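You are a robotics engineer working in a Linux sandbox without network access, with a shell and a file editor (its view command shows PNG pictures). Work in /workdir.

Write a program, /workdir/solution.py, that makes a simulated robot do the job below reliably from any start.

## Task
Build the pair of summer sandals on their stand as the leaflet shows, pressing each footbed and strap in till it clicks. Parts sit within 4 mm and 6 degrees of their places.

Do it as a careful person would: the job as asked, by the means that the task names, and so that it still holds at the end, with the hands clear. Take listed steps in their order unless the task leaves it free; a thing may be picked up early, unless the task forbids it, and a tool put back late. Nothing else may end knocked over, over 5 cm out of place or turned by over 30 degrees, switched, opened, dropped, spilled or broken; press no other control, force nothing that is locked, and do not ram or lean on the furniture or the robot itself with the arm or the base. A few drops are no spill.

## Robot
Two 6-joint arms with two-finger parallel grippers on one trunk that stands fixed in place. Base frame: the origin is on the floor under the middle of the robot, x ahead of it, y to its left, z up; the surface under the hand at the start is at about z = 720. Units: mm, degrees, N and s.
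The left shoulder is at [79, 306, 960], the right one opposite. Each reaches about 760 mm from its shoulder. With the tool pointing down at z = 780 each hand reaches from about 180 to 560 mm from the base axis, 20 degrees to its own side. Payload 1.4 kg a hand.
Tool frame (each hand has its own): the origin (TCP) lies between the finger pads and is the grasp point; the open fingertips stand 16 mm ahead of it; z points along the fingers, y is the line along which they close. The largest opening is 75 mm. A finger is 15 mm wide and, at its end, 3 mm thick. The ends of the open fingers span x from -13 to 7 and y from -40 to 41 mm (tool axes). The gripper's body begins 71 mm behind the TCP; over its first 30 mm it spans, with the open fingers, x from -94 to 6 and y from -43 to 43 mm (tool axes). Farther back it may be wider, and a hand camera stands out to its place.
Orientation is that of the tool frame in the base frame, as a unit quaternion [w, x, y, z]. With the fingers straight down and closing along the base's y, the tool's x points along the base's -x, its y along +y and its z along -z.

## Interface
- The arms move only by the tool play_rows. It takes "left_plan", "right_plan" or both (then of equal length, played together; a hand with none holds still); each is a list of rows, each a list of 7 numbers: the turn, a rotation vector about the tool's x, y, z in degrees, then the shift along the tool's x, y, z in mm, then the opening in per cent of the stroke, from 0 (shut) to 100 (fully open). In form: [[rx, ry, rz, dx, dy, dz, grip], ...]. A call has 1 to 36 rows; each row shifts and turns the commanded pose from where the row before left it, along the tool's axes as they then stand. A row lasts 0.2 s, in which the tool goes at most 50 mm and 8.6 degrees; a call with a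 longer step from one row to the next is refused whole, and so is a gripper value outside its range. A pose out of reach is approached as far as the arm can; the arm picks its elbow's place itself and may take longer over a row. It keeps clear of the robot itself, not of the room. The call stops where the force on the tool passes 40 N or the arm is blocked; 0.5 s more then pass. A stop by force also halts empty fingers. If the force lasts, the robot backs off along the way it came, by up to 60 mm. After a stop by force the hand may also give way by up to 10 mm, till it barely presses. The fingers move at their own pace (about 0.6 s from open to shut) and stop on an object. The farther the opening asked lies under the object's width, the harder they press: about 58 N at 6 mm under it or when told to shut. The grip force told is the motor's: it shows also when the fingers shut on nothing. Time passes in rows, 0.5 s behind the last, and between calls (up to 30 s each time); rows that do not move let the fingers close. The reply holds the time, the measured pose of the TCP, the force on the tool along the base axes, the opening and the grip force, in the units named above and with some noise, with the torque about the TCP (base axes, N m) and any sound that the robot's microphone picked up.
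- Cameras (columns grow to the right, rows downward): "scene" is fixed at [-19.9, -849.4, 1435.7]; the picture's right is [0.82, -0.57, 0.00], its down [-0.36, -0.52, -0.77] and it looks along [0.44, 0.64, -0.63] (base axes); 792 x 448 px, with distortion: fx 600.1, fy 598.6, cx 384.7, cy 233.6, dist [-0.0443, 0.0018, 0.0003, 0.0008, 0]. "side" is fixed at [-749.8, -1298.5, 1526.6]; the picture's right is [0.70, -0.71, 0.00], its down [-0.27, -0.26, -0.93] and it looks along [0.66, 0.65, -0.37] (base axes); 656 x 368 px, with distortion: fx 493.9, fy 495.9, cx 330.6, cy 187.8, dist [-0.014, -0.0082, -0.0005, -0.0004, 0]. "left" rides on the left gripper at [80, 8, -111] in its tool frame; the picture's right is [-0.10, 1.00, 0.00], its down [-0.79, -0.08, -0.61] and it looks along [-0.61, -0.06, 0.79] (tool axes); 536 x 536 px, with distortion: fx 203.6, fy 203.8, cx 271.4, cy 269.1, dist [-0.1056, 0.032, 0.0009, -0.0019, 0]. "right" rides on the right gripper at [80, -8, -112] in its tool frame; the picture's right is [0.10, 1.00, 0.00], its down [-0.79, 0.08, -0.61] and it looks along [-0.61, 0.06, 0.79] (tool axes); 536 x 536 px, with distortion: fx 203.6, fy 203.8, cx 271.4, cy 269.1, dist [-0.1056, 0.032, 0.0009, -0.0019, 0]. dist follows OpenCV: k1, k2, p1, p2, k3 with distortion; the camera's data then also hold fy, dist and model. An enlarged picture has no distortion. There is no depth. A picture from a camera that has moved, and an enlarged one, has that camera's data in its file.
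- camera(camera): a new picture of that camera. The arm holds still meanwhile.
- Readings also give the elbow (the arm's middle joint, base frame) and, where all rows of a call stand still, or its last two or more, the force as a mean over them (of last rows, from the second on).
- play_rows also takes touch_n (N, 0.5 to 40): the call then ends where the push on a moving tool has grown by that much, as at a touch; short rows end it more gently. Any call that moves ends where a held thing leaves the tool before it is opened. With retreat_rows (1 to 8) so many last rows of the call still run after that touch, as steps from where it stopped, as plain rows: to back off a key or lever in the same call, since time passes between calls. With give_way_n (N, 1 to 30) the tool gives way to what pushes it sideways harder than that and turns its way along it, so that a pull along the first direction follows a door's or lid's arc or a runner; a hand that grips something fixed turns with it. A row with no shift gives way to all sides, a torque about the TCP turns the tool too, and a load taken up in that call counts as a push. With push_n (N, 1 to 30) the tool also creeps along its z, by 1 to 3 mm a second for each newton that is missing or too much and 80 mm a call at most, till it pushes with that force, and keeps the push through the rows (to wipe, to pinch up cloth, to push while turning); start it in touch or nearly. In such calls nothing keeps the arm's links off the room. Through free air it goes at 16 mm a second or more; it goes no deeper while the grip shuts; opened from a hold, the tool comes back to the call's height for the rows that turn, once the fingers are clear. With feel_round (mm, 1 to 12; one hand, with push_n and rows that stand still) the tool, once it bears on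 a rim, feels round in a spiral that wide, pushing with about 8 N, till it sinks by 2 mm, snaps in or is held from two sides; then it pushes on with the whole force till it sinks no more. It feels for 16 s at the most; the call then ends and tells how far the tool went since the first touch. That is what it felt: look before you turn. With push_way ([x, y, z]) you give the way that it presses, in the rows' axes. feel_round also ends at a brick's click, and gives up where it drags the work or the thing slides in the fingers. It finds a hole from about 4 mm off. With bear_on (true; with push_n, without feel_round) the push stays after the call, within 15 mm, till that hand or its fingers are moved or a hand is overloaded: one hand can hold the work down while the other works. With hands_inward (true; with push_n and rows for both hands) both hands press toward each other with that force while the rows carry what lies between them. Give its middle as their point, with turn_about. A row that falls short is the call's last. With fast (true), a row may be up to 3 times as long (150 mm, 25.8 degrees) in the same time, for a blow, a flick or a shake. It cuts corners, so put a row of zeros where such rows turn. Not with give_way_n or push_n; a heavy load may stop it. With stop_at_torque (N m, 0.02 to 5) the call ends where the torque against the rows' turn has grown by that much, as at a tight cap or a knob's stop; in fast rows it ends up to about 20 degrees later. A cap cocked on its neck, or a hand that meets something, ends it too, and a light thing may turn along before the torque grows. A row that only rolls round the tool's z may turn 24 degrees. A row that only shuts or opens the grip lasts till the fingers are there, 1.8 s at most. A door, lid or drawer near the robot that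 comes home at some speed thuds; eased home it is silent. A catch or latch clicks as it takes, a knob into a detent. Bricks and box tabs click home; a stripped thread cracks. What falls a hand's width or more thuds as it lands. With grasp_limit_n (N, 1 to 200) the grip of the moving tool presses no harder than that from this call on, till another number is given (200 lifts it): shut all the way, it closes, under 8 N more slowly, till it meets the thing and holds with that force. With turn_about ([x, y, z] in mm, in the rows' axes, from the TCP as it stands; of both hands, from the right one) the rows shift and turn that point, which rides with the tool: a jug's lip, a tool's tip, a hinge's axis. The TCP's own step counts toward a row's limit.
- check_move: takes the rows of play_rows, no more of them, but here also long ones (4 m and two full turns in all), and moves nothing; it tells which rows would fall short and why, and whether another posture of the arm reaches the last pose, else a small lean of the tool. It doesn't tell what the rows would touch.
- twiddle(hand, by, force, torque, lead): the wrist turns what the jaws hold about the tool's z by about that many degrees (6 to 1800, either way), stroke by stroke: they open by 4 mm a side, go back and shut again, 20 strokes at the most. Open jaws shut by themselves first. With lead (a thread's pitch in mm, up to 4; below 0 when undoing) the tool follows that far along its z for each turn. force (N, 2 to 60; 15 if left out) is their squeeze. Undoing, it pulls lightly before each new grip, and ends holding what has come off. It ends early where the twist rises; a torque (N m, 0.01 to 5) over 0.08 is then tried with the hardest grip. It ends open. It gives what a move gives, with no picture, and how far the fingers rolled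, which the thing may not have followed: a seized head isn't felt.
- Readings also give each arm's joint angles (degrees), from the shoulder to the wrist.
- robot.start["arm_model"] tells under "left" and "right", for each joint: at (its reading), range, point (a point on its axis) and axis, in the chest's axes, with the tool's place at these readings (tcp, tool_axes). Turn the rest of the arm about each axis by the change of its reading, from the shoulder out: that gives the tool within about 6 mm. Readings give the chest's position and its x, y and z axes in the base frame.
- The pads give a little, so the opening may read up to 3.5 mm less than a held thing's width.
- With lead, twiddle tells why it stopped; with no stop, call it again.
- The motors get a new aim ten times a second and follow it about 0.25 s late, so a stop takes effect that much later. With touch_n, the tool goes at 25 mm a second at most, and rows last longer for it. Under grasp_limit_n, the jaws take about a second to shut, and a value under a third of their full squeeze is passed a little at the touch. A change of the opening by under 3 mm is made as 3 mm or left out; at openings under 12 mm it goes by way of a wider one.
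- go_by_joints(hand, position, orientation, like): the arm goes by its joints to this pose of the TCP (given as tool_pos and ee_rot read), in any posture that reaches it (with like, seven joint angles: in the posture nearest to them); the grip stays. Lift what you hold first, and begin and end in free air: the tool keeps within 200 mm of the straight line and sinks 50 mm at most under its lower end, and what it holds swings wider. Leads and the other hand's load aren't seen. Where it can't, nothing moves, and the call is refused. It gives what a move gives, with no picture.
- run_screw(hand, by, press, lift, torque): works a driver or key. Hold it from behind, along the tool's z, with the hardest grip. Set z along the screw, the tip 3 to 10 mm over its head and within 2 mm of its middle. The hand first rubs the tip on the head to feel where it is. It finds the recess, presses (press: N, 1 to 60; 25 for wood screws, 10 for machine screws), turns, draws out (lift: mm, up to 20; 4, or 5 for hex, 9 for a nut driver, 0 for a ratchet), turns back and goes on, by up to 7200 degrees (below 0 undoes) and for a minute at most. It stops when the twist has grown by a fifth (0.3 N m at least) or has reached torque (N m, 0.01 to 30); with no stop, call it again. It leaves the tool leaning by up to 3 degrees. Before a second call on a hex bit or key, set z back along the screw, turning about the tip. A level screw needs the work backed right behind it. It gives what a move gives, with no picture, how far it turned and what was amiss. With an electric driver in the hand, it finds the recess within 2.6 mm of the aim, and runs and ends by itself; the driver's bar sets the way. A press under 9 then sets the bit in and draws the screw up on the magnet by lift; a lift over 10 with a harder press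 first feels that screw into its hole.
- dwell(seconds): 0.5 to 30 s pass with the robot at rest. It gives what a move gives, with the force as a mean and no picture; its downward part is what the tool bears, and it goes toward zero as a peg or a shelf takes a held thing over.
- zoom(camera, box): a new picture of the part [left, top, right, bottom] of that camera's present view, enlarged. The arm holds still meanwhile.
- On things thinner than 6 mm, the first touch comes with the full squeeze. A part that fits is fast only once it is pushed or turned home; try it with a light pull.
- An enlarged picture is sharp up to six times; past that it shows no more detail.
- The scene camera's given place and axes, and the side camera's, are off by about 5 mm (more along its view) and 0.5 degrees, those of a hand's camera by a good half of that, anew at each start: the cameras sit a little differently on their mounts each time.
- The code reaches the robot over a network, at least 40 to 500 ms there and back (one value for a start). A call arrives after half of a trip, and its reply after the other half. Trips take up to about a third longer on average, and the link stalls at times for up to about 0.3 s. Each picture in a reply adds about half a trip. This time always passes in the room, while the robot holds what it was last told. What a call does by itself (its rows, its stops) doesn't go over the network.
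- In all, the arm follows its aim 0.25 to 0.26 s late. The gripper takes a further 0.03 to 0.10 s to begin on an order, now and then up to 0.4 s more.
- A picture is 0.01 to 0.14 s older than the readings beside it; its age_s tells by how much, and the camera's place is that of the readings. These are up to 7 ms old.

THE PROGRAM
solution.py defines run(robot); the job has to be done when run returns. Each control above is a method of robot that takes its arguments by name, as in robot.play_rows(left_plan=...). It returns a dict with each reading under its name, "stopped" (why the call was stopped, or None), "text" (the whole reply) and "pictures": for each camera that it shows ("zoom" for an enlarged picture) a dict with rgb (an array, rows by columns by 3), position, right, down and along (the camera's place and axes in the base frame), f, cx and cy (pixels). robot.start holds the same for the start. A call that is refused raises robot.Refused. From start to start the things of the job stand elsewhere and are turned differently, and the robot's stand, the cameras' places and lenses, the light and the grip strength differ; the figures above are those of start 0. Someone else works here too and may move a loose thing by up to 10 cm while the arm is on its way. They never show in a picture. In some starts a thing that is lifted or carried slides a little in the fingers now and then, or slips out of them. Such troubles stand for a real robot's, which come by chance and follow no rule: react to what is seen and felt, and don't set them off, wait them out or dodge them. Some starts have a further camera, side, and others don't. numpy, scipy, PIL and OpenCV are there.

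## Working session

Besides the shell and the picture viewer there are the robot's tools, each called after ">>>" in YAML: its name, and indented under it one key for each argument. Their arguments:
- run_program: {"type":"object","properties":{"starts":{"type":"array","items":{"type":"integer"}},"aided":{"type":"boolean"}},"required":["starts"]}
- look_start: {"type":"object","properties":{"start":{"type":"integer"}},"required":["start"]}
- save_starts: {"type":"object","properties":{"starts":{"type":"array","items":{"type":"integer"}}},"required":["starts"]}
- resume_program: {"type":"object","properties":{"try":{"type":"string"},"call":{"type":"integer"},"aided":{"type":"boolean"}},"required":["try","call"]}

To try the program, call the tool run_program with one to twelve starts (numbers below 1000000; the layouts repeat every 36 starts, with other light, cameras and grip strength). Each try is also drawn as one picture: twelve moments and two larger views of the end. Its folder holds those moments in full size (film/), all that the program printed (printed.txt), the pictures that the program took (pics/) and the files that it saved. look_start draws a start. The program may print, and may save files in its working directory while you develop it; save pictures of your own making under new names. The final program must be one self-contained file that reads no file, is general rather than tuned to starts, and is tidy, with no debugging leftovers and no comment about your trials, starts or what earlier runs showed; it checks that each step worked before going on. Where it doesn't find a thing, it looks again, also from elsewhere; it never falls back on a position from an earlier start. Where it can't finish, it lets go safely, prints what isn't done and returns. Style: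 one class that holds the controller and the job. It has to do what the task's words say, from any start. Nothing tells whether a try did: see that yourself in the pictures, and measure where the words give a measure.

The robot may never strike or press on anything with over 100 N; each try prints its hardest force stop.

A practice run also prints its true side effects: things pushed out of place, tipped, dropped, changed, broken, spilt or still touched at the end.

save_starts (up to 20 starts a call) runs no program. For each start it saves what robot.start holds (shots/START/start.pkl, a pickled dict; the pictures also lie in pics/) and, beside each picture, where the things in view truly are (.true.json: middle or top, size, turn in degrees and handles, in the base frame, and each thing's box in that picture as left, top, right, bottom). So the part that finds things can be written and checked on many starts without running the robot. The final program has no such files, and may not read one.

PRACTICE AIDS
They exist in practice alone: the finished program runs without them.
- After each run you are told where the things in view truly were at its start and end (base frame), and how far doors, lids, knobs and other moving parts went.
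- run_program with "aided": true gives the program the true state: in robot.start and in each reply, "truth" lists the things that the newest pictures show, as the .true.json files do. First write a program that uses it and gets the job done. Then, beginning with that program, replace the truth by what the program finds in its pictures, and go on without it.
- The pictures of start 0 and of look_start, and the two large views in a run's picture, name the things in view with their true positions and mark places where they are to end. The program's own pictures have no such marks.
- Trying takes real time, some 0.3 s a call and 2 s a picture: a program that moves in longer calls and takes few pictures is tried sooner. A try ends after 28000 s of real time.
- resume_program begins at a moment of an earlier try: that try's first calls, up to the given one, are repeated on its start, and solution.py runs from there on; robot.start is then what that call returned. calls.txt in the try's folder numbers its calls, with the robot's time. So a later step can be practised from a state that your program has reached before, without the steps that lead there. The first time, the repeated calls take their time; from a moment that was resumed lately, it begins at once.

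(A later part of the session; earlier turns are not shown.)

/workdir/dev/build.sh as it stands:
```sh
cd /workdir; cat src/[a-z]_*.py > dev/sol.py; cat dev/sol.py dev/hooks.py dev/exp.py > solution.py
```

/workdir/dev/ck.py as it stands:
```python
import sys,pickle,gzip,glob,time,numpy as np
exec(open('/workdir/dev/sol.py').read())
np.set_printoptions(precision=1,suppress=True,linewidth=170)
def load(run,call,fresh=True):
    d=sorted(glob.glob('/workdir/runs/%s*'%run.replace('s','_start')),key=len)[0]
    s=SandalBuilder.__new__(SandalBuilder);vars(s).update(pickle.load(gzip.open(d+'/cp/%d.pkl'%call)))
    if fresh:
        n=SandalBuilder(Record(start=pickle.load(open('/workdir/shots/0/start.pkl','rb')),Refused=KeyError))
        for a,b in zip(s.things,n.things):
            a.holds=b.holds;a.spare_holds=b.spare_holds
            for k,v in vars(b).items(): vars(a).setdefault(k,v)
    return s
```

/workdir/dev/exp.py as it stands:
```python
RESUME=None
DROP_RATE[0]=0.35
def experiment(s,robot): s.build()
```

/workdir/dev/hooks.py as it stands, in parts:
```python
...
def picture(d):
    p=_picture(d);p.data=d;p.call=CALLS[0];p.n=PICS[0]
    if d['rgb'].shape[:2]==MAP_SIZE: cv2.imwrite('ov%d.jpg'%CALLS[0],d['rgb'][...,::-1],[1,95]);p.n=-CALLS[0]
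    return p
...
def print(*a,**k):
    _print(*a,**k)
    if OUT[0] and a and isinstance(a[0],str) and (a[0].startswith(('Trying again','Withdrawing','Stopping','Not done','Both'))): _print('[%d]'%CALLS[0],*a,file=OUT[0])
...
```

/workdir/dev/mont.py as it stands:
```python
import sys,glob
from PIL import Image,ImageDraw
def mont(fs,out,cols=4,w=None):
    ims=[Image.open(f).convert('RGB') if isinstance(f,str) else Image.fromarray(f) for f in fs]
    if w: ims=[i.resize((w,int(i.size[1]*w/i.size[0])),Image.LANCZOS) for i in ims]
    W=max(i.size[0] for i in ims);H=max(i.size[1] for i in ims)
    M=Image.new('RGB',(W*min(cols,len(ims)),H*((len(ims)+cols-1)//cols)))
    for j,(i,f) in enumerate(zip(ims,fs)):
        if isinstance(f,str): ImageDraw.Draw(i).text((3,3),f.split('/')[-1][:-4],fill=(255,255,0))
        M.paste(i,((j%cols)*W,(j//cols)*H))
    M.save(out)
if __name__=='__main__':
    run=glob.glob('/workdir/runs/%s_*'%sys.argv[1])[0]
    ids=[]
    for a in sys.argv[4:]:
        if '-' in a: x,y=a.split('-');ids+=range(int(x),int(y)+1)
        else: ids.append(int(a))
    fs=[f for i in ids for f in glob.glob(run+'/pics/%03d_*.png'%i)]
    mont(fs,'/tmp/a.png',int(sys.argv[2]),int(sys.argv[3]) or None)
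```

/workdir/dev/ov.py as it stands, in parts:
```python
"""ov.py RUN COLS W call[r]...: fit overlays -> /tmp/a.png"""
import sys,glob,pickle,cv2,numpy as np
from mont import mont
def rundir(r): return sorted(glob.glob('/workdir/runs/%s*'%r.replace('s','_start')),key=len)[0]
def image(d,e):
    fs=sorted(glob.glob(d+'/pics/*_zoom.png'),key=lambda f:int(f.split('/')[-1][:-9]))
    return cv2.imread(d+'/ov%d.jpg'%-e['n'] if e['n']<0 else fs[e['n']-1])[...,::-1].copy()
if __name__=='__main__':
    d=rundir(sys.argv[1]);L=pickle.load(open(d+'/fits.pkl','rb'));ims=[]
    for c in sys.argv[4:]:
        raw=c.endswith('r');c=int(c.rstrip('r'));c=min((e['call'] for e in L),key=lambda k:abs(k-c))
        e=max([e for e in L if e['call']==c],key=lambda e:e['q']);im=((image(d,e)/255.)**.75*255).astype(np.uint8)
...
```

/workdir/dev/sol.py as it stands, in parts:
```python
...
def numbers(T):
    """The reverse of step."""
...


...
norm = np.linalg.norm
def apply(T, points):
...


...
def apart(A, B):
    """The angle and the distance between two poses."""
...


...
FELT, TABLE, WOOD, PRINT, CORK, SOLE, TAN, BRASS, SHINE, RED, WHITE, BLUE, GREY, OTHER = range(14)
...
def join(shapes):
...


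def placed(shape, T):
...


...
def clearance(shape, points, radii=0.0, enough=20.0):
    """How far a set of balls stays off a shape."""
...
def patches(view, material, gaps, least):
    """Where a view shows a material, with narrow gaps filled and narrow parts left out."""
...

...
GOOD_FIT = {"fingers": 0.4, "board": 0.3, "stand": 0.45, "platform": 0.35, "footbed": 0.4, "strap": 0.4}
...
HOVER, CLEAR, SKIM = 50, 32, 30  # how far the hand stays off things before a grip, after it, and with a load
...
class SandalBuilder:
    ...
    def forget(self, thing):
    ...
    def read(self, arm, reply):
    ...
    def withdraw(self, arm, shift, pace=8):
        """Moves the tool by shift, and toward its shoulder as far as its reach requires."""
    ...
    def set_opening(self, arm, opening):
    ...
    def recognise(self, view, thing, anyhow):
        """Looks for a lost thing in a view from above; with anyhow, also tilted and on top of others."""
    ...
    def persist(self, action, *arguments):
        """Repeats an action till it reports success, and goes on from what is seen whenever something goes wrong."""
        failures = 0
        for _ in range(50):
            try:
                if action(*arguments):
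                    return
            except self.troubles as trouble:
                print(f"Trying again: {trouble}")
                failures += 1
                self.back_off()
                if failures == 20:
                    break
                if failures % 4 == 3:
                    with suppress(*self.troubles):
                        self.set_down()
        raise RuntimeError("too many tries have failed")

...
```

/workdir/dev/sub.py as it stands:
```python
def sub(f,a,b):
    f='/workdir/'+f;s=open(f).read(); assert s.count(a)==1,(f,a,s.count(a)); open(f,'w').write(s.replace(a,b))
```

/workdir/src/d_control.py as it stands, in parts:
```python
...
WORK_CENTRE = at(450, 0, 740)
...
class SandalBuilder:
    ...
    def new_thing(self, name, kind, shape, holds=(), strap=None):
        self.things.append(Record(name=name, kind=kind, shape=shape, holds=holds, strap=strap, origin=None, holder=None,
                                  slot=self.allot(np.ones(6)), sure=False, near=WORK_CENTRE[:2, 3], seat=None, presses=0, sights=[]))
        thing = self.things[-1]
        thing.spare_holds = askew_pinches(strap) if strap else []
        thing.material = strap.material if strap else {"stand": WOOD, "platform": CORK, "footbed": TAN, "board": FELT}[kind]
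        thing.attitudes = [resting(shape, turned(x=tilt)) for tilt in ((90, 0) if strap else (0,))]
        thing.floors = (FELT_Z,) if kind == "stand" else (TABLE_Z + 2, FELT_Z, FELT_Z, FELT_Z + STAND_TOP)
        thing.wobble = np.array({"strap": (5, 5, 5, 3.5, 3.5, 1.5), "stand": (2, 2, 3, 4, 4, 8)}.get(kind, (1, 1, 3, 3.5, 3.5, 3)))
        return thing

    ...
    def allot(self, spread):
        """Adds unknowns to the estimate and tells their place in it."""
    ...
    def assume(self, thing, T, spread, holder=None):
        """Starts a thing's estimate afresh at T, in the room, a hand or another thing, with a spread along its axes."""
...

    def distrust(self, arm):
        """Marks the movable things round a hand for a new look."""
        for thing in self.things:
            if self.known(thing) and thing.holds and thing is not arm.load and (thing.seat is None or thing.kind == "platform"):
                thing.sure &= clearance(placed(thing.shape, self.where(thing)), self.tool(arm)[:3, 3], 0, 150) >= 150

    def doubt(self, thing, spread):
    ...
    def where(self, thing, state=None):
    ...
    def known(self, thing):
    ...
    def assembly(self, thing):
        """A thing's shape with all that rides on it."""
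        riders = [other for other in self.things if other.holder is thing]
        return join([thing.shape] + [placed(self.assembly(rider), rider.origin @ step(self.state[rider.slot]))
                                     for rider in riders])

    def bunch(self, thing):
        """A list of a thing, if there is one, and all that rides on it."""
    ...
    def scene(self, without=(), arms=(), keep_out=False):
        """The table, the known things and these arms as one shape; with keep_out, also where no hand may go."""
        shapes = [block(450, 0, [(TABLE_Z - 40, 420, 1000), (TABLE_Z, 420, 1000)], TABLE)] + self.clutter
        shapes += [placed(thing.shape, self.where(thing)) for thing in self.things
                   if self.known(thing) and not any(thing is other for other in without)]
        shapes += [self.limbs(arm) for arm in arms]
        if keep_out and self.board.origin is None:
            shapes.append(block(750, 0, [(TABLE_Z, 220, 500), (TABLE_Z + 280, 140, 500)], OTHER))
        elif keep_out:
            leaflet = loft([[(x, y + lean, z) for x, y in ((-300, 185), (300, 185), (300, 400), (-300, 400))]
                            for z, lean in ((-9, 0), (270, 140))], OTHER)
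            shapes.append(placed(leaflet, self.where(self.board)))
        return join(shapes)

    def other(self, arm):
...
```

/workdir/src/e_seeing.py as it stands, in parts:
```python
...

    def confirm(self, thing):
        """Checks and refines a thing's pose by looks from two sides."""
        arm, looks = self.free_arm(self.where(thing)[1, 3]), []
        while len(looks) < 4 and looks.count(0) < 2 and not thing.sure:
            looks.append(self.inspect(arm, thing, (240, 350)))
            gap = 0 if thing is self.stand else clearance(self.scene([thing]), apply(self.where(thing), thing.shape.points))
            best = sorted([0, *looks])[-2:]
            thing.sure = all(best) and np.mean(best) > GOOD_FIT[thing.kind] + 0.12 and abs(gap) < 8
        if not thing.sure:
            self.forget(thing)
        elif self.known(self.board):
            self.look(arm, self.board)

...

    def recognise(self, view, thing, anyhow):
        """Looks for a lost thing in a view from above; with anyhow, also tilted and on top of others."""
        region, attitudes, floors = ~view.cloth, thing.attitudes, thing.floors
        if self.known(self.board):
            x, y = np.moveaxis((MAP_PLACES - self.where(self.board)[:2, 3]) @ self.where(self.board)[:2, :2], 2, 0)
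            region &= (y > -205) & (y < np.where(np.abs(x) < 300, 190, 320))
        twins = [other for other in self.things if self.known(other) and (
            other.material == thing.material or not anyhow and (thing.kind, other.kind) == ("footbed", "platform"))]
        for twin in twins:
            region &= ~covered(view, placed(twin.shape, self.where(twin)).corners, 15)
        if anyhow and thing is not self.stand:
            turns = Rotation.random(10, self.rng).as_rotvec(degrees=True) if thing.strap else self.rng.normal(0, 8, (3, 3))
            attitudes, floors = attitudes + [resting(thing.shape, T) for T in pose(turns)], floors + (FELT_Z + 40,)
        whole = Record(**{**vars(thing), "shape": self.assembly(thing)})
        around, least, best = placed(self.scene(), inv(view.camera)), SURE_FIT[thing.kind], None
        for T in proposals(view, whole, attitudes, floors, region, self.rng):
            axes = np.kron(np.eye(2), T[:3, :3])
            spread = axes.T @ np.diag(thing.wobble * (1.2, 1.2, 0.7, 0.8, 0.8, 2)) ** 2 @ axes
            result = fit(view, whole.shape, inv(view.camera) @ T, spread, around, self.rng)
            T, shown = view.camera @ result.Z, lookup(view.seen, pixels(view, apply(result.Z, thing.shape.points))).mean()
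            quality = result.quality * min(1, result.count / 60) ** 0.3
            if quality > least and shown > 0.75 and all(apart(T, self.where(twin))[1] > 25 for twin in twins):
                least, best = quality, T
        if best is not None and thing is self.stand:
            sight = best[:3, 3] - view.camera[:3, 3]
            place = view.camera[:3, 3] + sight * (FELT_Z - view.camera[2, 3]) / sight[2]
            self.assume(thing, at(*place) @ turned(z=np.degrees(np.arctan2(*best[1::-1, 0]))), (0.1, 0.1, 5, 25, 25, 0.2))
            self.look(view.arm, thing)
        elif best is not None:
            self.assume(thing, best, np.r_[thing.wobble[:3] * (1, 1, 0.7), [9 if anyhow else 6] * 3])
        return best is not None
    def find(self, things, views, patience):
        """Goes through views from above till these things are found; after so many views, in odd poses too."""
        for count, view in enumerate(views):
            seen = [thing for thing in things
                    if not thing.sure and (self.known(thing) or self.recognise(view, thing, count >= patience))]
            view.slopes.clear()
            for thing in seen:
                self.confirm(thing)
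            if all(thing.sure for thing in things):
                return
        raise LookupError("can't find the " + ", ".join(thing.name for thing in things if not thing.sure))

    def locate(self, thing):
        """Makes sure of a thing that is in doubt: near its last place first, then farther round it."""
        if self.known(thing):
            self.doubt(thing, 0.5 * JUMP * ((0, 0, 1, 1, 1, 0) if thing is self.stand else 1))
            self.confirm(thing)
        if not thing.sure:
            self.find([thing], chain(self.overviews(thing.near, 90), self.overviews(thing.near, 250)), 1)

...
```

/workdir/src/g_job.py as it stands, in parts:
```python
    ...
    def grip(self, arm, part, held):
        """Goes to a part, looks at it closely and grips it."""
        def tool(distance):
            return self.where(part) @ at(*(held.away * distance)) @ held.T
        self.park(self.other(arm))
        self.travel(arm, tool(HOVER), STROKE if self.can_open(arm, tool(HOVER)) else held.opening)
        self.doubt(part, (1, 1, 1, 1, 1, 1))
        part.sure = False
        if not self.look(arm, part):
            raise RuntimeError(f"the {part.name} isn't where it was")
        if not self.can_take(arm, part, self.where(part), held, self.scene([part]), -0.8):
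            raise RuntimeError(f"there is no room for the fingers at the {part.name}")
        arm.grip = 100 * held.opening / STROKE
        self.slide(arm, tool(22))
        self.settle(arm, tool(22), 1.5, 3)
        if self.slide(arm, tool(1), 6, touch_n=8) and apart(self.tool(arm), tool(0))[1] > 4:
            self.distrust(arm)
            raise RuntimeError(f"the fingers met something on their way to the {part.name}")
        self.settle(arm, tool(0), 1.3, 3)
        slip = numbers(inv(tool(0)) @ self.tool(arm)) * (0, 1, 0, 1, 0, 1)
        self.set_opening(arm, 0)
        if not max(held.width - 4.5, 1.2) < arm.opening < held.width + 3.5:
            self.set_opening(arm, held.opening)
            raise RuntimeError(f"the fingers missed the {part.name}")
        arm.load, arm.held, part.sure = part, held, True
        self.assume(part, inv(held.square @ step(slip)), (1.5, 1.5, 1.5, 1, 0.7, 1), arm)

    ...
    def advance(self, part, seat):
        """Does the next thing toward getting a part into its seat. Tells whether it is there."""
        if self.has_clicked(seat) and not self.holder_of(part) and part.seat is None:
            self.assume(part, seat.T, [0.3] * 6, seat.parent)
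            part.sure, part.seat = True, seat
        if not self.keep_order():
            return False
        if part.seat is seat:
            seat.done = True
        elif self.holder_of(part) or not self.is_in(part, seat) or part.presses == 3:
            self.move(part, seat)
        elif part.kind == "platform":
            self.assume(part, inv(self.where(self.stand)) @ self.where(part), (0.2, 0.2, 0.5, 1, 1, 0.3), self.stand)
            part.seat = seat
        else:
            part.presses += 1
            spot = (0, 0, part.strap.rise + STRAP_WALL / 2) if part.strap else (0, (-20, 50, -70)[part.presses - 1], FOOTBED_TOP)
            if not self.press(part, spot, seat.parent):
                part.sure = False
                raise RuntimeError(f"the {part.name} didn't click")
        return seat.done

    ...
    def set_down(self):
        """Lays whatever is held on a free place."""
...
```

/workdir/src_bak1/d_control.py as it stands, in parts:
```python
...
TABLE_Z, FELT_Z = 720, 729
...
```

```bash
cd /workdir/dev; cat > /tmp/e1.py <<'EOF'
import sys; sys.path.insert(0,'/workdir/dev')
from sub import sub
sub('src/d_control.py','''                                  slot=self.allot(np.ones(6)), sure=False, near=WORK_CENTRE[:2, 3], seat=None, presses=0, sights=[]))''',
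'''                                  slot=self.allot(np.ones(6)), sure=False, near=WORK_CENTRE[:2, 3], sights=[],
                                  seat=None, presses=0, fused=False))''')
sub('src/d_control.py','''        riders = [other for other in self.things if other.holder is thing]
''','''        riders = [other for other in self.things if other.holder is thing and not other.fused]
''')
sub('src/d_control.py','''                   if self.known(thing) and not any(thing is other for other in without)]''',
'''                   if self.known(thing) and not thing.fused and not any(thing is other for other in without)]''')
sub('src/d_control.py','''    def distrust(self, arm):''','''    def fuse(self, part, seat):
        """Makes a part that has clicked in one shape with its platform."""
        self.assume(part, seat.T, np.zeros(6), seat.parent)
        seat.parent.shape = join([seat.parent.shape, placed(part.shape, seat.T)])
        part.sure, part.fused, part.seat = True, True, seat

    def distrust(self, arm):''')
sub('src/d_control.py','''            if self.known(thing) and thing.holds and thing is not arm.load and (thing.seat is None or thing.kind == "platform"):''',
'''            if self.known(thing) and thing.holds and thing is not arm.load and not thing.fused:''')
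sub('src/g_job.py','''            self.assume(part, seat.T, [0.3] * 6, seat.parent)
            part.sure, part.seat = True, seat
''','''            self.fuse(part, seat)
''')
sub('src/g_job.py','''        for thing in self.things:
            if not thing.sure:
                self.locate(thing)
        hands_free''','''        if not all(thing.sure for thing in self.things):
            self.set_down()
        for thing in self.things:
            if not thing.sure:
                self.locate(thing)
        hands_free''')
sub('src/e_seeing.py','''((0, 0, 1, 1, 1, 0) if thing is self.stand else 1))''','''((0, 0, 1, 1, 1, 0) if thing is self.stand or thing.seat else 1))''')
sub('src/e_seeing.py','''            gap = 0 if thing is self.stand else clearance(self.scene([thing]), apply(self.where(thing), thing.shape.points))
            best = sorted([0, *looks])[-2:]
            thing.sure = all(best) and np.mean(best) > GOOD_FIT[thing.kind] + 0.12 and abs(gap) < 8
''','''            best = sorted([0, *looks])[-2:]
            thing.sure = all(best) and np.mean(best) > GOOD_FIT[thing.kind] + 0.12 and self.can_lie_so(thing)
''')
sub('src/e_seeing.py','''    def confirm(self, thing):''','''    def can_lie_so(self, thing):
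        """Whether a thing, as it is taken to lie, neither floats nor is buried in others."""
        shape, scene = placed(thing.shape, self.where(thing)), self.scene(self.bunch(thing))
        buried = np.mean([clearance(scene, centre, enough=1) < 0 for centre in shape.centres])
        return thing is self.stand or abs(clearance(scene, shape.points)) < 8 and buried < 0.5

    def confirm(self, thing):''')
sub('src/e_seeing.py','''        twins = [other for other in self.things if self.known(other) and (
            other.material == thing.material or not anyhow and (thing.kind, other.kind) == ("footbed", "platform"))]
        for twin in twins:
''','''        twins = [other for other in self.things if self.known(other) and (
            other.material == thing.material or not anyhow and (thing.kind, other.kind) == ("footbed", "platform"))]
        for twin in twins if thing.strap or not anyhow else ():
''')
sub('src/e_seeing.py','floors + (FELT_Z + 40,)','floors + (FELT_Z + 38, FELT_Z + 46)')
EOF
python3 /tmp/e1.py; sh build.sh; cat q1.py | head -30; ls ../runs/024_start21/cp | sort -n | tr '\n' ' '
```

```text
from ck import *
s=load(sys.argv[1],int(sys.argv[2]));p,seat=s.task
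T=s.where(p);print(p.name,numbers(T),'board',numbers(s.where(s.board)));HS=p.holds+p.spare_holds
for keep in (True,False):
  sc=s.scene(s.bunch(p),keep_out=keep)
  for arm in s.arms:
    c=s.reach_costs(arm,p,T[None],HS)[0];ok=np.nonzero(np.isfinite(c))[0];R=[]
    for h in ok:
        H=HS[h];tools=T@at(*np.outer(H.away,(0,12,25,HOVER)))@H.T
        R.append([s.solve(arm,tools,H.opening)[1].min(),*[s.room_for(arm,t,H.opening,sc) for t in tools],min(s.room_for(arm,t,H.opening,placed(p.shape,T)) for t in tools[:3])])
    R=np.array(R).reshape(-1,6);print(keep,arm.hand,len(HS),'reach',len(ok),'free',sum(s.can_take(arm,p,T,HS[h],sc,ROOMY) for h in ok))
    for k in np.argsort(-R.min(1))[:3]:
        H=HS[ok[k]];print('     ',ok[k],(T@H.T)[:3,2].round(2)*10,(T@H.T)[:3,3],H.opening,R[k])
136.pkl 149.pkl 176.pkl 187.pkl 218.pkl 232.pkl 285.pkl 301.pkl 311.pkl 314.pkl 396.pkl 414.pkl 433.pkl 452.pkl 477.pkl 499.pkl 515.pkl 532.pkl 554.pkl 575.pkl 596.pkl 615.pkl 636.pkl 656.pkl 675.pkl 698.pkl 722.pkl 741.pkl 
```

```bash
cd /workdir/dev; cat >> ck.py <<'EOF'
def upgrade(s):
    for t in s.things:
        if not t.fused and t.seat and t.kind!='platform': s.fuse(t,t.seat)
    return s
EOF
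cat > rec.py <<'EOF'
"""rec.py RUN cp 'thing name' call...: recognise on saved overviews"""
from ck import *
from ov import rundir
s=upgrade(load(sys.argv[1],int(sys.argv[2])));d=rundir(sys.argv[1]);L=pickle.load(open(d+'/fits.pkl','rb'))
th=[t for t in s.things if t.name==sys.argv[3] and not s.known(t)][0]
for c in map(int,sys.argv[4:]):
    e=[e for e in L if e['call']==c and e['n']<0][0]
    view=Record(**vars(picture({'rgb':cv2.imread(d+'/ov%d.jpg'%c)[...,::-1].copy(),**e['cam']})),camera=e['C'],arm=s.arms[e['hand']=='right'])
    view.cloth=patches(view,RED,19,41)
    t=time.time();r=s.recognise(view,th,True)
    print(c,r,'%.1fs'%(time.time()-t),numbers(s.where(th)) if r else '',s.can_lie_so(th) if r else '')
    if r: s.forget(th)
print([(t['name'],t['centre']) for t in e['truth'] if 'footbed' in t['name']])
EOF
python3 rec.py 024s21 314 'left footbed' 329 336 343 350 357 364
python3 - <<'EOF'
from ck import *
s=upgrade(load('024s21',414));print([(t.name,s.can_lie_so(t)) for t in s.things if s.known(t) and not t.fused and t is not s.board])
EOF
```

```text
329 True 2.1s [   0.5    0.6  -91.1  497.1 -156.6  775.7] True
336 False 2.1s  
343 False 1.9s  
350 False 2.1s  
357 False 1.9s  
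364 True 2.0s [   0.5   -0.   -91.3  498.5 -158.9  773.8] True
[('left footbed', [503.0, -160.0, 781.0]), ('right footbed', [460.0, -162.0, 769.0])]
[('stand', True), ('left platform', np.True_), ('left footbed', np.True_), ('red strap', np.True_), ('white strap', np.True_), ('blue strap', np.True_), ('right platform', np.True_), ('red strap', np.True_), ('white strap', np.True_), ('blue strap', np.True_)]
```

```bash
cd /workdir/dev; grep -c "fingers missed" ../runs/02[23]_*/log.txt | grep -v ":0"; cat > /tmp/e2.py <<'EOF'
import sys; sys.path.insert(0,'/workdir/dev')
from sub import sub
sub('src/e_seeing.py','''    def recognise(self, view, thing, anyhow):
        """Looks for a lost thing in a view from above; with anyhow, also tilted and on top of others."""
        region, attitudes, floors = ~view.cloth, thing.attitudes, thing.floors
''','''    def recognise(self, view, thing, overdue):
        """Looks for a lost thing in a view from above; once overdue, also tilted and on top of others.

        An empty platform looks much like one with a footbed in it, so a footbed is taken to lie there last of all.
        """
        region, attitudes, floors, anyhow = ~view.cloth, thing.attitudes, thing.floors, overdue >= 0
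''')
sub('src/e_seeing.py','''other.material == thing.material or not anyhow and (thing.kind, other.kind) == ("footbed", "platform"))]''',
'''other.material == thing.material or overdue < 8 and (thing.kind, other.kind) == ("footbed", "platform"))]''')
sub('src/e_seeing.py','''            if quality > least and shown > 0.75 and all(apart(T, self.where(twin))[1] > 25 for twin in twins):
''','''            mistaken = any(norm((T - P)[:2, 3]) < 25 and (thing.strap or T[:3, 1] @ P[:3, 1] > 0.9)
                           for P in map(self.where, twins))
            if quality > least and shown > 0.75 and not mistaken:
''')
sub('src/e_seeing.py','self.recognise(view, thing, count >= patience)','self.recognise(view, thing, count - patience)')
sub('src/g_job.py','''            self.set_opening(arm, held.opening)
            raise RuntimeError(f"the fingers missed''','''            self.set_opening(arm, held.opening)
            self.withdraw(arm, HOVER * self.where(part)[:3, :3] @ held.away)
            self.forget(part)
            raise RuntimeError(f"the fingers missed''')
EOF
python3 /tmp/e2.py; sh build.sh; sed -i 's/s.recognise(view,th,True)/s.recognise(view,th,1)/' rec.py; python3 rec.py 024s21 314 'left footbed' 329 336 343 350 357 364
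```

```text
../runs/022_start9/log.txt:1
329 True 2.1s [   0.5    0.6  -91.1  497.1 -156.6  775.7] True
336 False 2.0s  
343 False 1.9s  
350 False 2.3s  
357 False 1.9s  
364 True 2.2s [   0.5   -0.   -91.3  498.5 -158.9  773.8] True
[('left footbed', [503.0, -160.0, 781.0]), ('right footbed', [460.0, -162.0, 769.0])]
```

```bash
cd /workdir; n=$(grep -B12 "fingers missed" runs/022_start9/log.txt | grep -o "^ *\[[0-9]*" | tail -1 | tr -d ' ['); python3 dev/lg.py 022s9 $((n-15)) $((n+40)) | cut -c1-500; for r in runs/023_*; do echo "== $r" $(grep -h "Trying again\|Stopping\|Withdrawing" $r/log.txt | sed 's/Trying again: //' | sort | uniq -c | sort -rn | head -8 | tr -s ' ' | tr '\n' ';'); done
```

```text
 l:lp.51/68 l:lp.51/69 r:lp.61/185 r:lp.65/185 l:ST.82/46 r:ST.87/53 l:lp.54/71 l:lp.52/72 r:lp.60/153 r:lp.56/165 in:True [0.2 0.3 -0.1 0.8 -0. -0.7] l:lp.74/212 r:lp.69/203 r:lp.69/202 in:True [-0. -0.2 -0.2 0.9 -0.2 -1.3]
[217 t=388] TAKE left right footbed at [377.9 221.1 734.7] w 44.5 toolz [-0. 0. -10.] cost 2.0 q [13. 36. 114. 31. 90. 14.] l:rf.86/90!3 s0.6(1) s1.0(1)
right sandal: the fingers missed the right footbed
[226 t=410] BACK OFF s0.6(1)
[231 t=416] LOCATE right footbed
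[231 t=416] CONFIRM right footbed l:rf.03/95 l:rf.03/95 l:rf.02/87!3 l:rf.02/89!3 sure False
[236 t=425] OVERVIEW left [379 223]
FOUND right footbed [324.2 141.4 735.4] off truth [-1.5 -2.3 6.4]
[243 t=429] CONFIRM right footbed l:rf.91/103!4 l:rf.87/88 l:BO.87/45 sure True
[248 t=439] TAKE right right footbed at [324.7 142.1 732.6] w 45.4 toolz [0. 0. -10.] cost 3.0 q [59. 68. 50. 59. 89. 67.] r:rf.94/78!6 s0.8(1) s2.0(3) s0.8(1)
== runs/023_start1
== runs/023_start10 1 the red strap isn't where it was; 1 no way to bring the right platform to its place;
== runs/023_start11 1 there is no room for the fingers at the left platform;
== runs/023_start17
== runs/023_start20
== runs/023_start22 13 a pose is out of the right arm's reach; 7 no free way for the right arm; 4 Withdrawing: a pose is out of the right arm's reach; 2 the right platform slipped out of the fingers; 2 the red strap can't be put down as it is held; 1 the white strap slipped out of the fingers; 1 the right footbed slipped out of the fingers; 1 Stopping: too many tries have failed;
== runs/023_start25 11 a pose is out of the left arm's reach; 9 no free way for the left arm; 4 Withdrawing: a pose is out of the left arm's reach; 1 Stopping: too many tries have failed;
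== runs/023_start3 18 no way to bring the white strap to its place; 2 the white strap slipped out of the fingers; 1 Stopping: too many tries have failed;
== runs/023_start4
== runs/023_start6 1 the right platform slipped out of the fingers; 1 the left arm was held up on its way;
== runs/023_start7
== runs/023_start8 1 the left footbed slipped out of the fingers;
```

```bash
cd /workdir; python3 dev/lg.py 023s10 600 760 | cut -c1-420; grep -n "can't be put down" -B3 runs/024_start19/log.txt | grep -o "\[[0-9]*\]" | head -1
```

```text
 l:rs.79/140!6 l:ST.66/31 l:ST.57/52!6 r:rp.57/117 r:rp.75/126!4 l:rp.53/176 l:rp.74/139!4 r:rs.95/55 l:rs.75/135 s6.2(4) r:rp.67/117 r:rp.73/113!3 l:rp.56/175 l:rp.74/146!5 r:rs.96/56 l:rs.82/124 s1.0(3) r:rp.71/72!6 l:rp.55/185!3 l:rp.58/185!3 r:rs.95/55 l:rs.81/123 in:False [-0.4 0.1 -1.4 3.8 3.6 14.5] s0.8(1) r:rp.66/124 r:rp.69/123 l:rp.63/167 l:rp.64/167 r:rs.96/57 l:rs.79/121 s1.7(1) r:rp.65/108 r:rp.24/78!13 
[647 t=1143] STRAIGHTEN right right platform [3. 0.4] r:rp.69/171 r:rp.69/176 s1.0(2) s0.8(1) r:ST.90/30 r:rp.63/66 r:rp.53/43!13 s1.1(1) r:ST.88/45 r:rp.58/165!7 r:rp.71/200 now [5. 8.5] in:False [1.3 -0.5 -0.5 -0.8 4.9 -5.9]
Trying again: no way to bring the right platform to its place
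[666 t=1180] BACK OFF
[666 t=1180] LOCATE right platform
[666 t=1180] CONFIRM right platform r:rp.62/201!5 r:rp.71/200!6 r:rp.51/203 r:rp.59/182!3 r:BO.94/38 sure True in:False [0.5 -1. -0.7 1.5 2.8 -0.6]
[671 t=1196] STRAIGHTEN right right platform [3.5 1.6] r:rp.59/182!3 r:rp.62/179!3 s0.8(1) r:ST.81/40 r:rp.72/52 s2.2(2) r:ST.89/38 r:rp.78/44 r:ST.89/61 r:rp.62/202 r:rp.62/202 now [0.5 0.5] in:True [0.5 -0.5 -0. 0.4 0.2 1.9]
[689 t=1220] PRESS red strap [0. 0. 34.8] r:ST.81/26 r:rs.80/121 s2.6(3) [699] HEARD snap [[0.9, 0.7, 12.0]] r:ST.99/14 r:rp.65/147 r:rp.67/141 plat [0.3 0.8] clicked True
[704 t=1239] TAKE left red strap at [527.1 418.7 742.8] w 19.9 toolz [7. 0. -7.] cost 4.2 q [-14. 37. 119. -23. 81. -11.] l:rs.94/84 s1.0(1) s0.8(3) s1.7(1) l:rs.93/67!3
[718 t=1269] PUT left red strap left opening 19.1 toolz [0. -7. -7.] cost 0.5 q [18. 69. 44. 47. 46. -66.] l:rs.93/72 l:ST.00/35 r:rs.86/138 r:ST.91/16 l:lp.75/97 r:lp.63/154 r:lp.65/152 l:rs.92/73 r:rs.86/140 s3.9(4) l:lp.69/94 l:lp.68/109!3 r:lp.68/137 r:lp.67/139 l:rs.95/62 r:rs.88/124 s4.6(4) s0.9(1) l:lp.74/92 r:lp.65/134 r:lp.67/139 l:rs.97/52 r:rs.86/89 in:True [0.1 0.4 0.1 0.8 0.1 1.8] s2.8(1) s4.6(1) l:ST.73
[760 t=1316] PRESS red strap [0. 0. 34.8]
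[637]
```

```bash
cd /workdir; sed -i 's/DROP_RATE\[0\]=0.35/DROP_RATE[0]=0.25/' dev/exp.py; sh dev/build.sh; python3 -m pyflakes dev/sol.py 2>&1 | head; python3 -c "import ast;ast.parse(open('solution.py').read())"; rm -rf runs/01[0-9]_*/pics runs/02[01]_*/pics; df -h /workdir | tail -1
```

```text
python3.13: No module named pyflakes
/dev/vda        252G   11G   71G  13% /
```

>>> run_program:
  starts: [3,22,25,13,23,27,28,15,18,24,31,34]
  aided: true

```text
start 3: the simulator could not run this start; take another

start 22: the program ran to its end; ended at 2768 s after 1223 calls; force stops 0; side effects: none; picture: runs/025_start22/film.png
truly, at the start (base frame, mm): sandal stand middle [428.0, -101.0, 740.0], turned 89.0 degrees; left cork platform middle [493.0, 110.0, 741.0], turned -89.0 degrees; right cork platform middle [497.0, -310.0, 741.0], turned -89.0 degrees; left footbed middle [498.0, -437.0, 735.0], turned -89.0 degrees; red toe strap middle [578.0, -526.0, 739.0], turned 17.0 degrees; white middle strap middle [365.0, 313.0, 739.0], turned 35.0 degrees; blue instep strap middle [328.0, -357.0, 773.0], turned -89.0 degrees; right footbed middle [491.0, 237.0, 735.0], turned -89.0 degrees; red toe strap middle [501.0, 318.0, 755.0], turned 1.0 degrees; white middle strap middle [416.0, -562.0, 736.0], turned 159.0 degrees; blue instep strap middle [322.0, 153.0, 773.0], turned -89.0 degrees; floral shorts middle [409.0, 469.0, 754.0], its own corners (two of the hem, then the upper outer ends) [[399.0, 423.0, 721.0], [528.0, 432.0, 721.0], [528.0, 536.0, 725.0], [379.0, 562.0, 722.0]], the middle of its top edge [485.0, 489.0, 721.0], 18% lying open; teal felt board middle [460.0, -100.0, 728.0], turned -89.0 degrees
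truly, at the end (base frame, mm): sandal stand middle [428.0, -101.0, 740.0], turned 89.0 degrees; left cork platform middle [427.0, -163.0, 755.0], turned 89.0 degrees; right cork platform middle [429.0, -37.0, 755.0], turned 89.0 degrees; left footbed middle [427.0, -163.0, 769.0], turned 89.0 degrees; red toe strap middle [347.0, -158.0, 775.0], turned 89.0 degrees; white middle strap middle [389.0, -165.0, 783.0], turned 89.0 degrees; blue instep strap middle [435.0, -169.0, 793.0], turned 89.0 degrees; right footbed middle [429.0, -38.0, 769.0], turned 89.0 degrees; red toe strap middle [348.0, -40.0, 775.0], turned -91.0 degrees; white middle strap middle [390.0, -35.0, 783.0], turned 90.0 degrees; blue instep strap middle [436.0, -32.0, 793.0], turned -91.0 degrees; floral shorts middle [409.0, 469.0, 754.0], its own corners (two of the hem, then the upper outer ends) [[399.0, 423.0, 721.0], [528.0, 432.0, 721.0], [528.0, 536.0, 725.0], [379.0, 562.0, 722.0]], the middle of its top edge [485.0, 489.0, 721.0], 18% lying open
[234] Trying again: the left platform slipped out of the fingers
[278] Trying again: the left platform slipped out of the fingers
[334] Trying again: the left platform slipped out of the fingers
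[509] Trying again: the left footbed slipped out of the fingers
[670] Trying again: the red strap slipped out of the fingers
[748] Trying again: the red strap can't be put down as it is held
[976] Trying again: the white strap slipped out of the fingers
[1223] Both sandals are built.

start 25: the simulator could not run this start; take another

start 13: the simulator could not run this start; take another

start 23: the program ran to its end; ended at 2086 s after 954 calls; force stops 1, the hardest at 40 N; side effects: none; picture: runs/025_start23/film.png
truly, at the start (base frame, mm): sandal stand middle [457.0, -78.0, 740.0], turned -89.0 degrees; left cork platform middle [483.0, 133.0, 741.0], turned -89.0 degrees; right cork platform middle [492.0, -288.0, 741.0], turned -89.0 degrees; left footbed middle [495.0, -415.0, 735.0], turned -89.0 degrees; red toe strap middle [463.0, -496.0, 739.0], turned 151.0 degrees; white middle strap middle [309.0, 271.0, 739.0], turned 163.0 degrees; blue instep strap middle [323.0, -336.0, 773.0], turned -89.0 degrees; right footbed middle [480.0, 259.0, 735.0], turned -89.0 degrees; red toe strap middle [488.0, 340.0, 755.0], turned 1.0 degrees; white middle strap middle [300.0, -481.0, 736.0], turned -108.0 degrees; blue instep strap middle [312.0, 174.0, 773.0], turned -89.0 degrees; floral shorts middle [409.0, 469.0, 754.0], its own corners (two of the hem, then the upper outer ends) [[399.0, 423.0, 721.0], [528.0, 432.0, 721.0], [528.0, 536.0, 725.0], [379.0, 562.0, 722.0]], the middle of its top edge [485.0, 489.0, 721.0], 18% lying open; teal felt board middle [452.0, -78.0, 728.0], turned -89.0 degrees
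truly, at the end (base frame, mm): sandal stand middle [457.0, -78.0, 740.0], turned -89.0 degrees; left cork platform middle [457.0, -16.0, 755.0], turned -89.0 degrees; right cork platform middle [458.0, -140.0, 755.0], turned -88.0 degrees; left footbed middle [457.0, -16.0, 769.0], turned -89.0 degrees; red toe strap middle [539.0, -133.0, 775.0], turned 93.0 degrees; white middle strap middle [497.0, -141.0, 783.0], turned 93.0 degrees; blue instep strap middle [451.0, -146.0, 793.0], turned 93.0 degrees; right footbed middle [458.0, -140.0, 769.0], turned -88.0 degrees; red toe strap middle [537.0, -18.0, 775.0], turned -88.0 degrees; white middle strap middle [495.0, -13.0, 783.0], turned 91.0 degrees; blue instep strap middle [449.0, -10.0, 793.0], turned -89.0 degrees; floral shorts middle [409.0, 469.0, 754.0], its own corners (two of the hem, then the upper outer ends) [[399.0, 423.0, 721.0], [528.0, 432.0, 721.0], [528.0, 536.0, 725.0], [379.0, 562.0, 722.0]], the middle of its top edge [485.0, 489.0, 721.0], 18% lying open
[267] Trying again: the right footbed isn't where it was
[446] Trying again: the red strap slipped out of the fingers
[640] Trying again: the right arm was held up on its way
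[644] Trying again: the white strap slipped out of the fingers
[954] Both sandals are built.

start 27: the program ran to its end; ended at 2548 s after 1167 calls; force stops 0; side effects: none; picture: runs/025_start27/film.png
truly, at the start (base frame, mm): sandal stand middle [510.0, 0.0, 740.0], turned -90.0 degrees; left cork platform middle [540.0, 210.0, 741.0], turned -90.0 degrees; right cork platform middle [540.0, -211.0, 741.0], turned -90.0 degrees; left footbed middle [509.0, -502.0, 726.0], turned 82.0 degrees; red toe strap middle [558.0, -341.0, 739.0], turned -49.0 degrees; white middle strap middle [356.0, 417.0, 735.0], turned -118.0 degrees; blue instep strap middle [370.0, -255.0, 773.0], turned -90.0 degrees; right footbed middle [540.0, 337.0, 735.0], turned -90.0 degrees; red toe strap middle [515.0, 444.0, 737.0], turned -167.0 degrees; white middle strap middle [397.0, -365.0, 739.0], turned -1.0 degrees; blue instep strap middle [370.0, 255.0, 773.0], turned -90.0 degrees; teal felt board middle [505.0, 0.0, 728.0], turned -90.0 degrees
truly, at the end (base frame, mm): sandal stand middle [510.0, 0.0, 740.0], turned -90.0 degrees; left cork platform middle [510.0, 62.0, 755.0], turned -90.0 degrees; right cork platform middle [511.0, -62.0, 755.0], turned -89.0 degrees; left footbed middle [510.0, 62.0, 769.0], turned -90.0 degrees; red toe strap middle [590.0, 58.0, 775.0], turned 91.0 degrees; white middle strap middle [549.0, -64.0, 783.0], turned 91.0 degrees; blue instep strap middle [503.0, -68.0, 793.0], turned -89.0 degrees; right footbed middle [511.0, -62.0, 769.0], turned -90.0 degrees; red toe strap middle [591.0, -58.0, 775.0], turned 90.0 degrees; white middle strap middle [548.0, 64.0, 783.0], turned 90.0 degrees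; blue instep strap middle [502.0, 68.0, 793.0], turned -90.0 degrees; floral shorts middle [459.0, 569.0, 753.0], its own corners (two of the hem, then the upper outer ends) [[449.0, 523.0, 721.0], [578.0, 532.0, 721.0], [578.0, 636.0, 725.0], [429.0, 662.0, 722.0]], the middle of its top edge [535.0, 589.0, 721.0], 18% lying open
[337] Trying again: the right footbed isn't where it was
[365] Trying again: the right footbed slipped out of the fingers
[578] Trying again: the red strap slipped out of the fingers
[838] Trying again: the right arm was held up on its way
[925] Trying again: no free way for the right arm
[928] Trying again: no free way for the right arm
[928] Trying again: no free way for the right arm
[928] Trying again: no free way for the right arm
[928] Trying again: no free way for the right arm
[928] Trying again: no free way for the right arm
[1167] Both sandals are built.

start 28: the program ran to its end; ended at 1963 s after 950 calls; force stops 0; side effects: none; picture: runs/025_start28/film.png
truly, at the start (base frame, mm): sandal stand middle [410.0, -50.0, 740.0], turned -90.0 degrees; left cork platform middle [475.0, 154.0, 741.0], turned 91.0 degrees; right cork platform middle [440.0, -261.0, 741.0], turned -90.0 degrees; left footbed middle [440.0, -387.0, 735.0], turned -90.0 degrees; red toe strap middle [411.0, -509.0, 736.0], turned -31.0 degrees; white middle strap middle [504.0, 366.0, 739.0], turned -21.0 degrees; blue instep strap middle [270.0, -305.0, 773.0], turned -90.0 degrees; right footbed middle [440.0, 287.0, 735.0], turned -90.0 degrees; red toe strap middle [350.0, 389.0, 739.0], turned -159.0 degrees; white middle strap middle [306.0, -494.0, 738.0], turned 7.0 degrees; blue instep strap middle [270.0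, 205.0, 773.0], turned -90.0 degrees; floral shorts middle [359.0, 519.0, 754.0], its own corners (two of the hem, then the upper outer ends) [[349.0, 473.0, 721.0], [478.0, 482.0, 721.0], [478.0, 586.0, 725.0], [329.0, 612.0, 722.0]], the middle of its top edge [435.0, 539.0, 721.0], 18% lying open; teal felt board middle [405.0, -50.0, 728.0], turned -90.0 degrees
truly, at the end (base frame, mm): sandal stand middle [410.0, -50.0, 740.0], turned -90.0 degrees; left cork platform middle [410.0, 12.0, 755.0], turned -90.0 degrees; right cork platform middle [410.0, -112.0, 755.0], turned -90.0 degrees; left footbed middle [411.0, 12.0, 769.0], turned -90.0 degrees; red toe strap middle [491.0, 8.0, 775.0], turned 90.0 degrees; white middle strap middle [449.0, -113.0, 783.0], turned 90.0 degrees; blue instep strap middle [403.0, -117.0, 793.0], turned 91.0 degrees; right footbed middle [410.0, -111.0, 769.0], turned -90.0 degrees; red toe strap middle [491.0, -108.0, 775.0], turned 90.0 degrees; white middle strap middle [449.0, 14.0, 783.0], turned 89.0 degrees; blue instep strap middle [403.0, 18.0, 793.0], turned -90.0 degrees; floral shorts middle [359.0, 517.0, 752.0], its own corners (two of the hem, then the upper outer ends) [[349.0, 473.0, 721.0], [479.0, 482.0, 721.0], [477.0, 586.0, 726.0], [329.0, 612.0, 722.0]], the middle of its top edge [435.0, 538.0, 721.0], 18% lying open
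[198] Trying again: the left platform slipped out of the fingers
[253] Trying again: the left platform slipped out of the fingers
[558] Trying again: the left arm was held up on its way
[599] Trying again: the red strap slipped out of the fingers
[723] Trying again: a pose is out of the left arm's reach
[950] Both sandals are built.

start 15: the program ran to its end; ended at 1907 s after 775 calls; force stops 0; side effects: none; picture: runs/025_start15/film.png
truly, at the start (base frame, mm): sandal stand middle [466.0, -53.0, 740.0], turned -92.0 degrees; left cork platform middle [504.0, 156.0, 741.0], turned -92.0 degrees; right cork platform middle [487.0, -265.0, 741.0], turned -92.0 degrees; left footbed middle [482.0, -391.0, 735.0], turned -92.0 degrees; red toe strap middle [437.0, -508.0, 736.0], turned -64.0 degrees; white middle strap middle [342.0, 334.0, 763.0], turned -92.0 degrees; blue instep strap middle [315.0, -302.0, 773.0], turned -92.0 degrees; right footbed middle [510.0, 282.0, 735.0], turned -92.0 degrees; red toe strap middle [523.0, 363.0, 755.0], turned -2.0 degrees; white middle strap middle [314.0, -481.0, 735.0], turned -15.0 degrees; blue instep strap middle [336.0, 207.0, 773.0], turned -92.0 degrees; floral shorts middle [409.0, 519.0, 754.0], its own corners (two of the hem, then the upper outer ends) [[399.0, 473.0, 721.0], [528.0, 482.0, 721.0], [528.0, 586.0, 725.0], [379.0, 612.0, 722.0]], the middle of its top edge [485.0, 539.0, 721.0], 18% lying open; teal felt board middle [461.0, -53.0, 728.0], turned -92.0 degrees
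truly, at the end (base frame, mm): sandal stand middle [466.0, -53.0, 740.0], turned -92.0 degrees; left cork platform middle [467.0, 9.0, 755.0], turned -92.0 degrees; right cork platform middle [463.0, -114.0, 755.0], turned -92.0 degrees; left footbed middle [467.0, 8.0, 769.0], turned -93.0 degrees; red toe strap middle [544.0, -113.0, 775.0], turned 87.0 degrees; white middle strap middle [505.0, 9.0, 783.0], turned 88.0 degrees; blue instep strap middle [455.0, -119.0, 793.0], turned -93.0 degrees; right footbed middle [463.0, -114.0, 769.0], turned -92.0 degrees; red toe strap middle [547.0, 1.0, 775.0], turned -93.0 degrees; white middle strap middle [502.0, -118.0, 783.0], turned 87.0 degrees; blue instep strap middle [460.0, 14.0, 793.0], turned -93.0 degrees; floral shorts middle [409.0, 519.0, 754.0], its own corners (two of the hem, then the upper outer ends) [[399.0, 473.0, 721.0], [528.0, 482.0, 721.0], [528.0, 586.0, 725.0], [379.0, 612.0, 722.0]], the middle of its top edge [485.0, 539.0, 721.0], 18% lying open
[775] Both sandals are built.

start 18: the simulator could not run this start; take another

start 24: the simulator could not run this start; take another

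start 31: the program ran to its end; ended at 2588 s after 1309 calls; force stops 0; side effects: floral shorts on the floor; floral shorts was pushed out of place; picture: runs/025_start31/film.png
truly, at the start (base frame, mm): sandal stand middle [523.0, -8.0, 740.0], turned -92.0 degrees; left cork platform middle [559.0, 201.0, 741.0], turned -92.0 degrees; right cork platform middle [546.0, -219.0, 741.0], turned -92.0 degrees; left footbed middle [542.0, -346.0, 735.0], turned -92.0 degrees; red toe strap middle [612.0, -447.0, 736.0], turned -62.0 degrees; white middle strap middle [390.0, 410.0, 736.0], turned 150.0 degrees; blue instep strap middle [375.0, -258.0, 773.0], turned -92.0 degrees; right footbed middle [564.0, 328.0, 735.0], turned -92.0 degrees; red toe strap middle [576.0, 408.0, 755.0], turned -2.0 degrees; white middle strap middle [359.0, -478.0, 734.0], turned 165.0 degrees; blue instep strap middle [391.0, 251.0, 773.0], turned -92.0 degrees; floral shorts middle [459.0, 569.0, 754.0], its own corners (two of the hem, then the upper outer ends) [[449.0, 523.0, 721.0], [578.0, 532.0, 721.0], [578.0, 636.0, 725.0], [429.0, 662.0, 722.0]], the middle of its top edge [535.0, 589.0, 721.0], 18% lying open
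truly, at the end (base frame, mm): sandal stand middle [523.0, -8.0, 740.0], turned -92.0 degrees; left cork platform middle [524.0, 54.0, 755.0], turned -92.0 degrees; right cork platform middle [521.0, -69.0, 755.0], turned -92.0 degrees; left footbed middle [524.0, 54.0, 769.0], turned -91.0 degrees; red toe strap middle [604.0, 47.0, 775.0], turned 88.0 degrees; white middle strap middle [560.0, -72.0, 783.0], turned 88.0 degrees; blue instep strap middle [514.0, -74.0, 793.0], turned -93.0 degrees; right footbed middle [521.0, -68.0, 769.0], turned -92.0 degrees; red toe strap middle [602.0, -68.0, 775.0], turned -92.0 degrees; white middle strap middle [563.0, 55.0, 783.0], turned 88.0 degrees; blue instep strap middle [517.0, 60.0, 793.0], turned -91.0 degrees
[164] Trying again: the right platform slipped out of the fingers
[535] Trying again: the white strap isn't where it was
[773] Trying again: the white strap slipped out of the fingers
[799] Trying again: the right arm was held up on its way
[849] Trying again: the right arm was held up on its way
[891] Trying again: the white strap slipped out of the fingers
[993] Trying again: the blue strap slipped out of the fingers
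[1063] Trying again: no way to bring the blue strap to its place
[1083] Trying again: the left arm was held up on its way
[1128] Trying again: the fingers missed the blue strap
[1153] Trying again: the blue strap slipped out of the fingers
[1309] Both sandals are built.

start 34: the program ran to its end; ended at 3629 s after 1573 calls; force stops 0; side effects: none; picture: runs/025_start34/film.png
truly, at the start (base frame, mm): sandal stand middle [360.0, -100.0, 740.0], turned -90.0 degrees; left cork platform middle [390.0, 110.0, 741.0], turned -90.0 degrees; right cork platform middle [390.0, -311.0, 741.0], turned -90.0 degrees; left footbed middle [390.0, -437.0, 735.0], turned -90.0 degrees; red toe strap middle [339.0, -599.0, 730.0], turned -60.0 degrees; white middle strap middle [255.0, 350.0, 738.0], turned -180.0 degrees; blue instep strap middle [220.0, -355.0, 773.0], turned -90.0 degrees; right footbed middle [386.0, 241.0, 735.0], turned 89.0 degrees; red toe strap middle [400.0, 318.0, 755.0], turned 0.0 degrees; white middle strap middle [475.0, -586.0, 730.0], turned 15.0 degrees; blue instep strap middle [220.0, 155.0, 773.0], turned -90.0 degrees; floral shorts middle [309.0, 468.0, 753.0], its own corners (two of the hem, then the upper outer ends) [[299.0, 423.0, 721.0], [428.0, 432.0, 721.0], [428.0, 536.0, 726.0], [279.0, 562.0, 722.0]], the middle of its top edge [385.0, 489.0, 721.0], 18% lying open; teal felt board middle [355.0, -100.0, 728.0], turned -90.0 degrees
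truly, at the end (base frame, mm): sandal stand middle [360.0, -100.0, 740.0], turned -90.0 degrees; left cork platform middle [360.0, -38.0, 755.0], turned -90.0 degrees; right cork platform middle [360.0, -162.0, 755.0], turned -90.0 degrees; left footbed middle [360.0, -39.0, 769.0], turned -90.0 degrees; red toe strap middle [441.0, -158.0, 775.0], turned 90.0 degrees; white middle strap middle [255.0, 350.0, 738.0], turned -180.0 degrees; blue instep strap middle [369.0, -307.0, 739.0], turned -83.0 degrees; right footbed middle [360.0, -162.0, 769.0], turned -90.0 degrees; red toe strap middle [440.0, -42.0, 775.0], turned -90.0 degrees; white middle strap middle [475.0, -586.0, 730.0], turned 15.0 degrees; blue instep strap middle [220.0, 155.0, 773.0], turned -90.0 degrees; floral shorts middle [309.0, 468.0, 753.0], its own corners (two of the hem, then the upper outer ends) [[299.0, 423.0, 721.0], [428.0, 432.0, 721.0], [428.0, 536.0, 726.0], [279.0, 562.0, 722.0]], the middle of its top edge [385.0, 489.0, 721.0], 18% lying open
[419] Trying again: the right platform isn't where it was
[746] Trying again: the red strap slipped out of the fingers
[823] Trying again: the white strap isn't where it was
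[845] Trying again: the white strap slipped out of the fingers
[1001] Trying again: the white strap isn't where it was
[1570] Stopping: can't find the white strap
[1573] Not done: white strap (left sandal), white strap (right sandal), blue strap (left sandal), blue strap (right sandal), the last check
```

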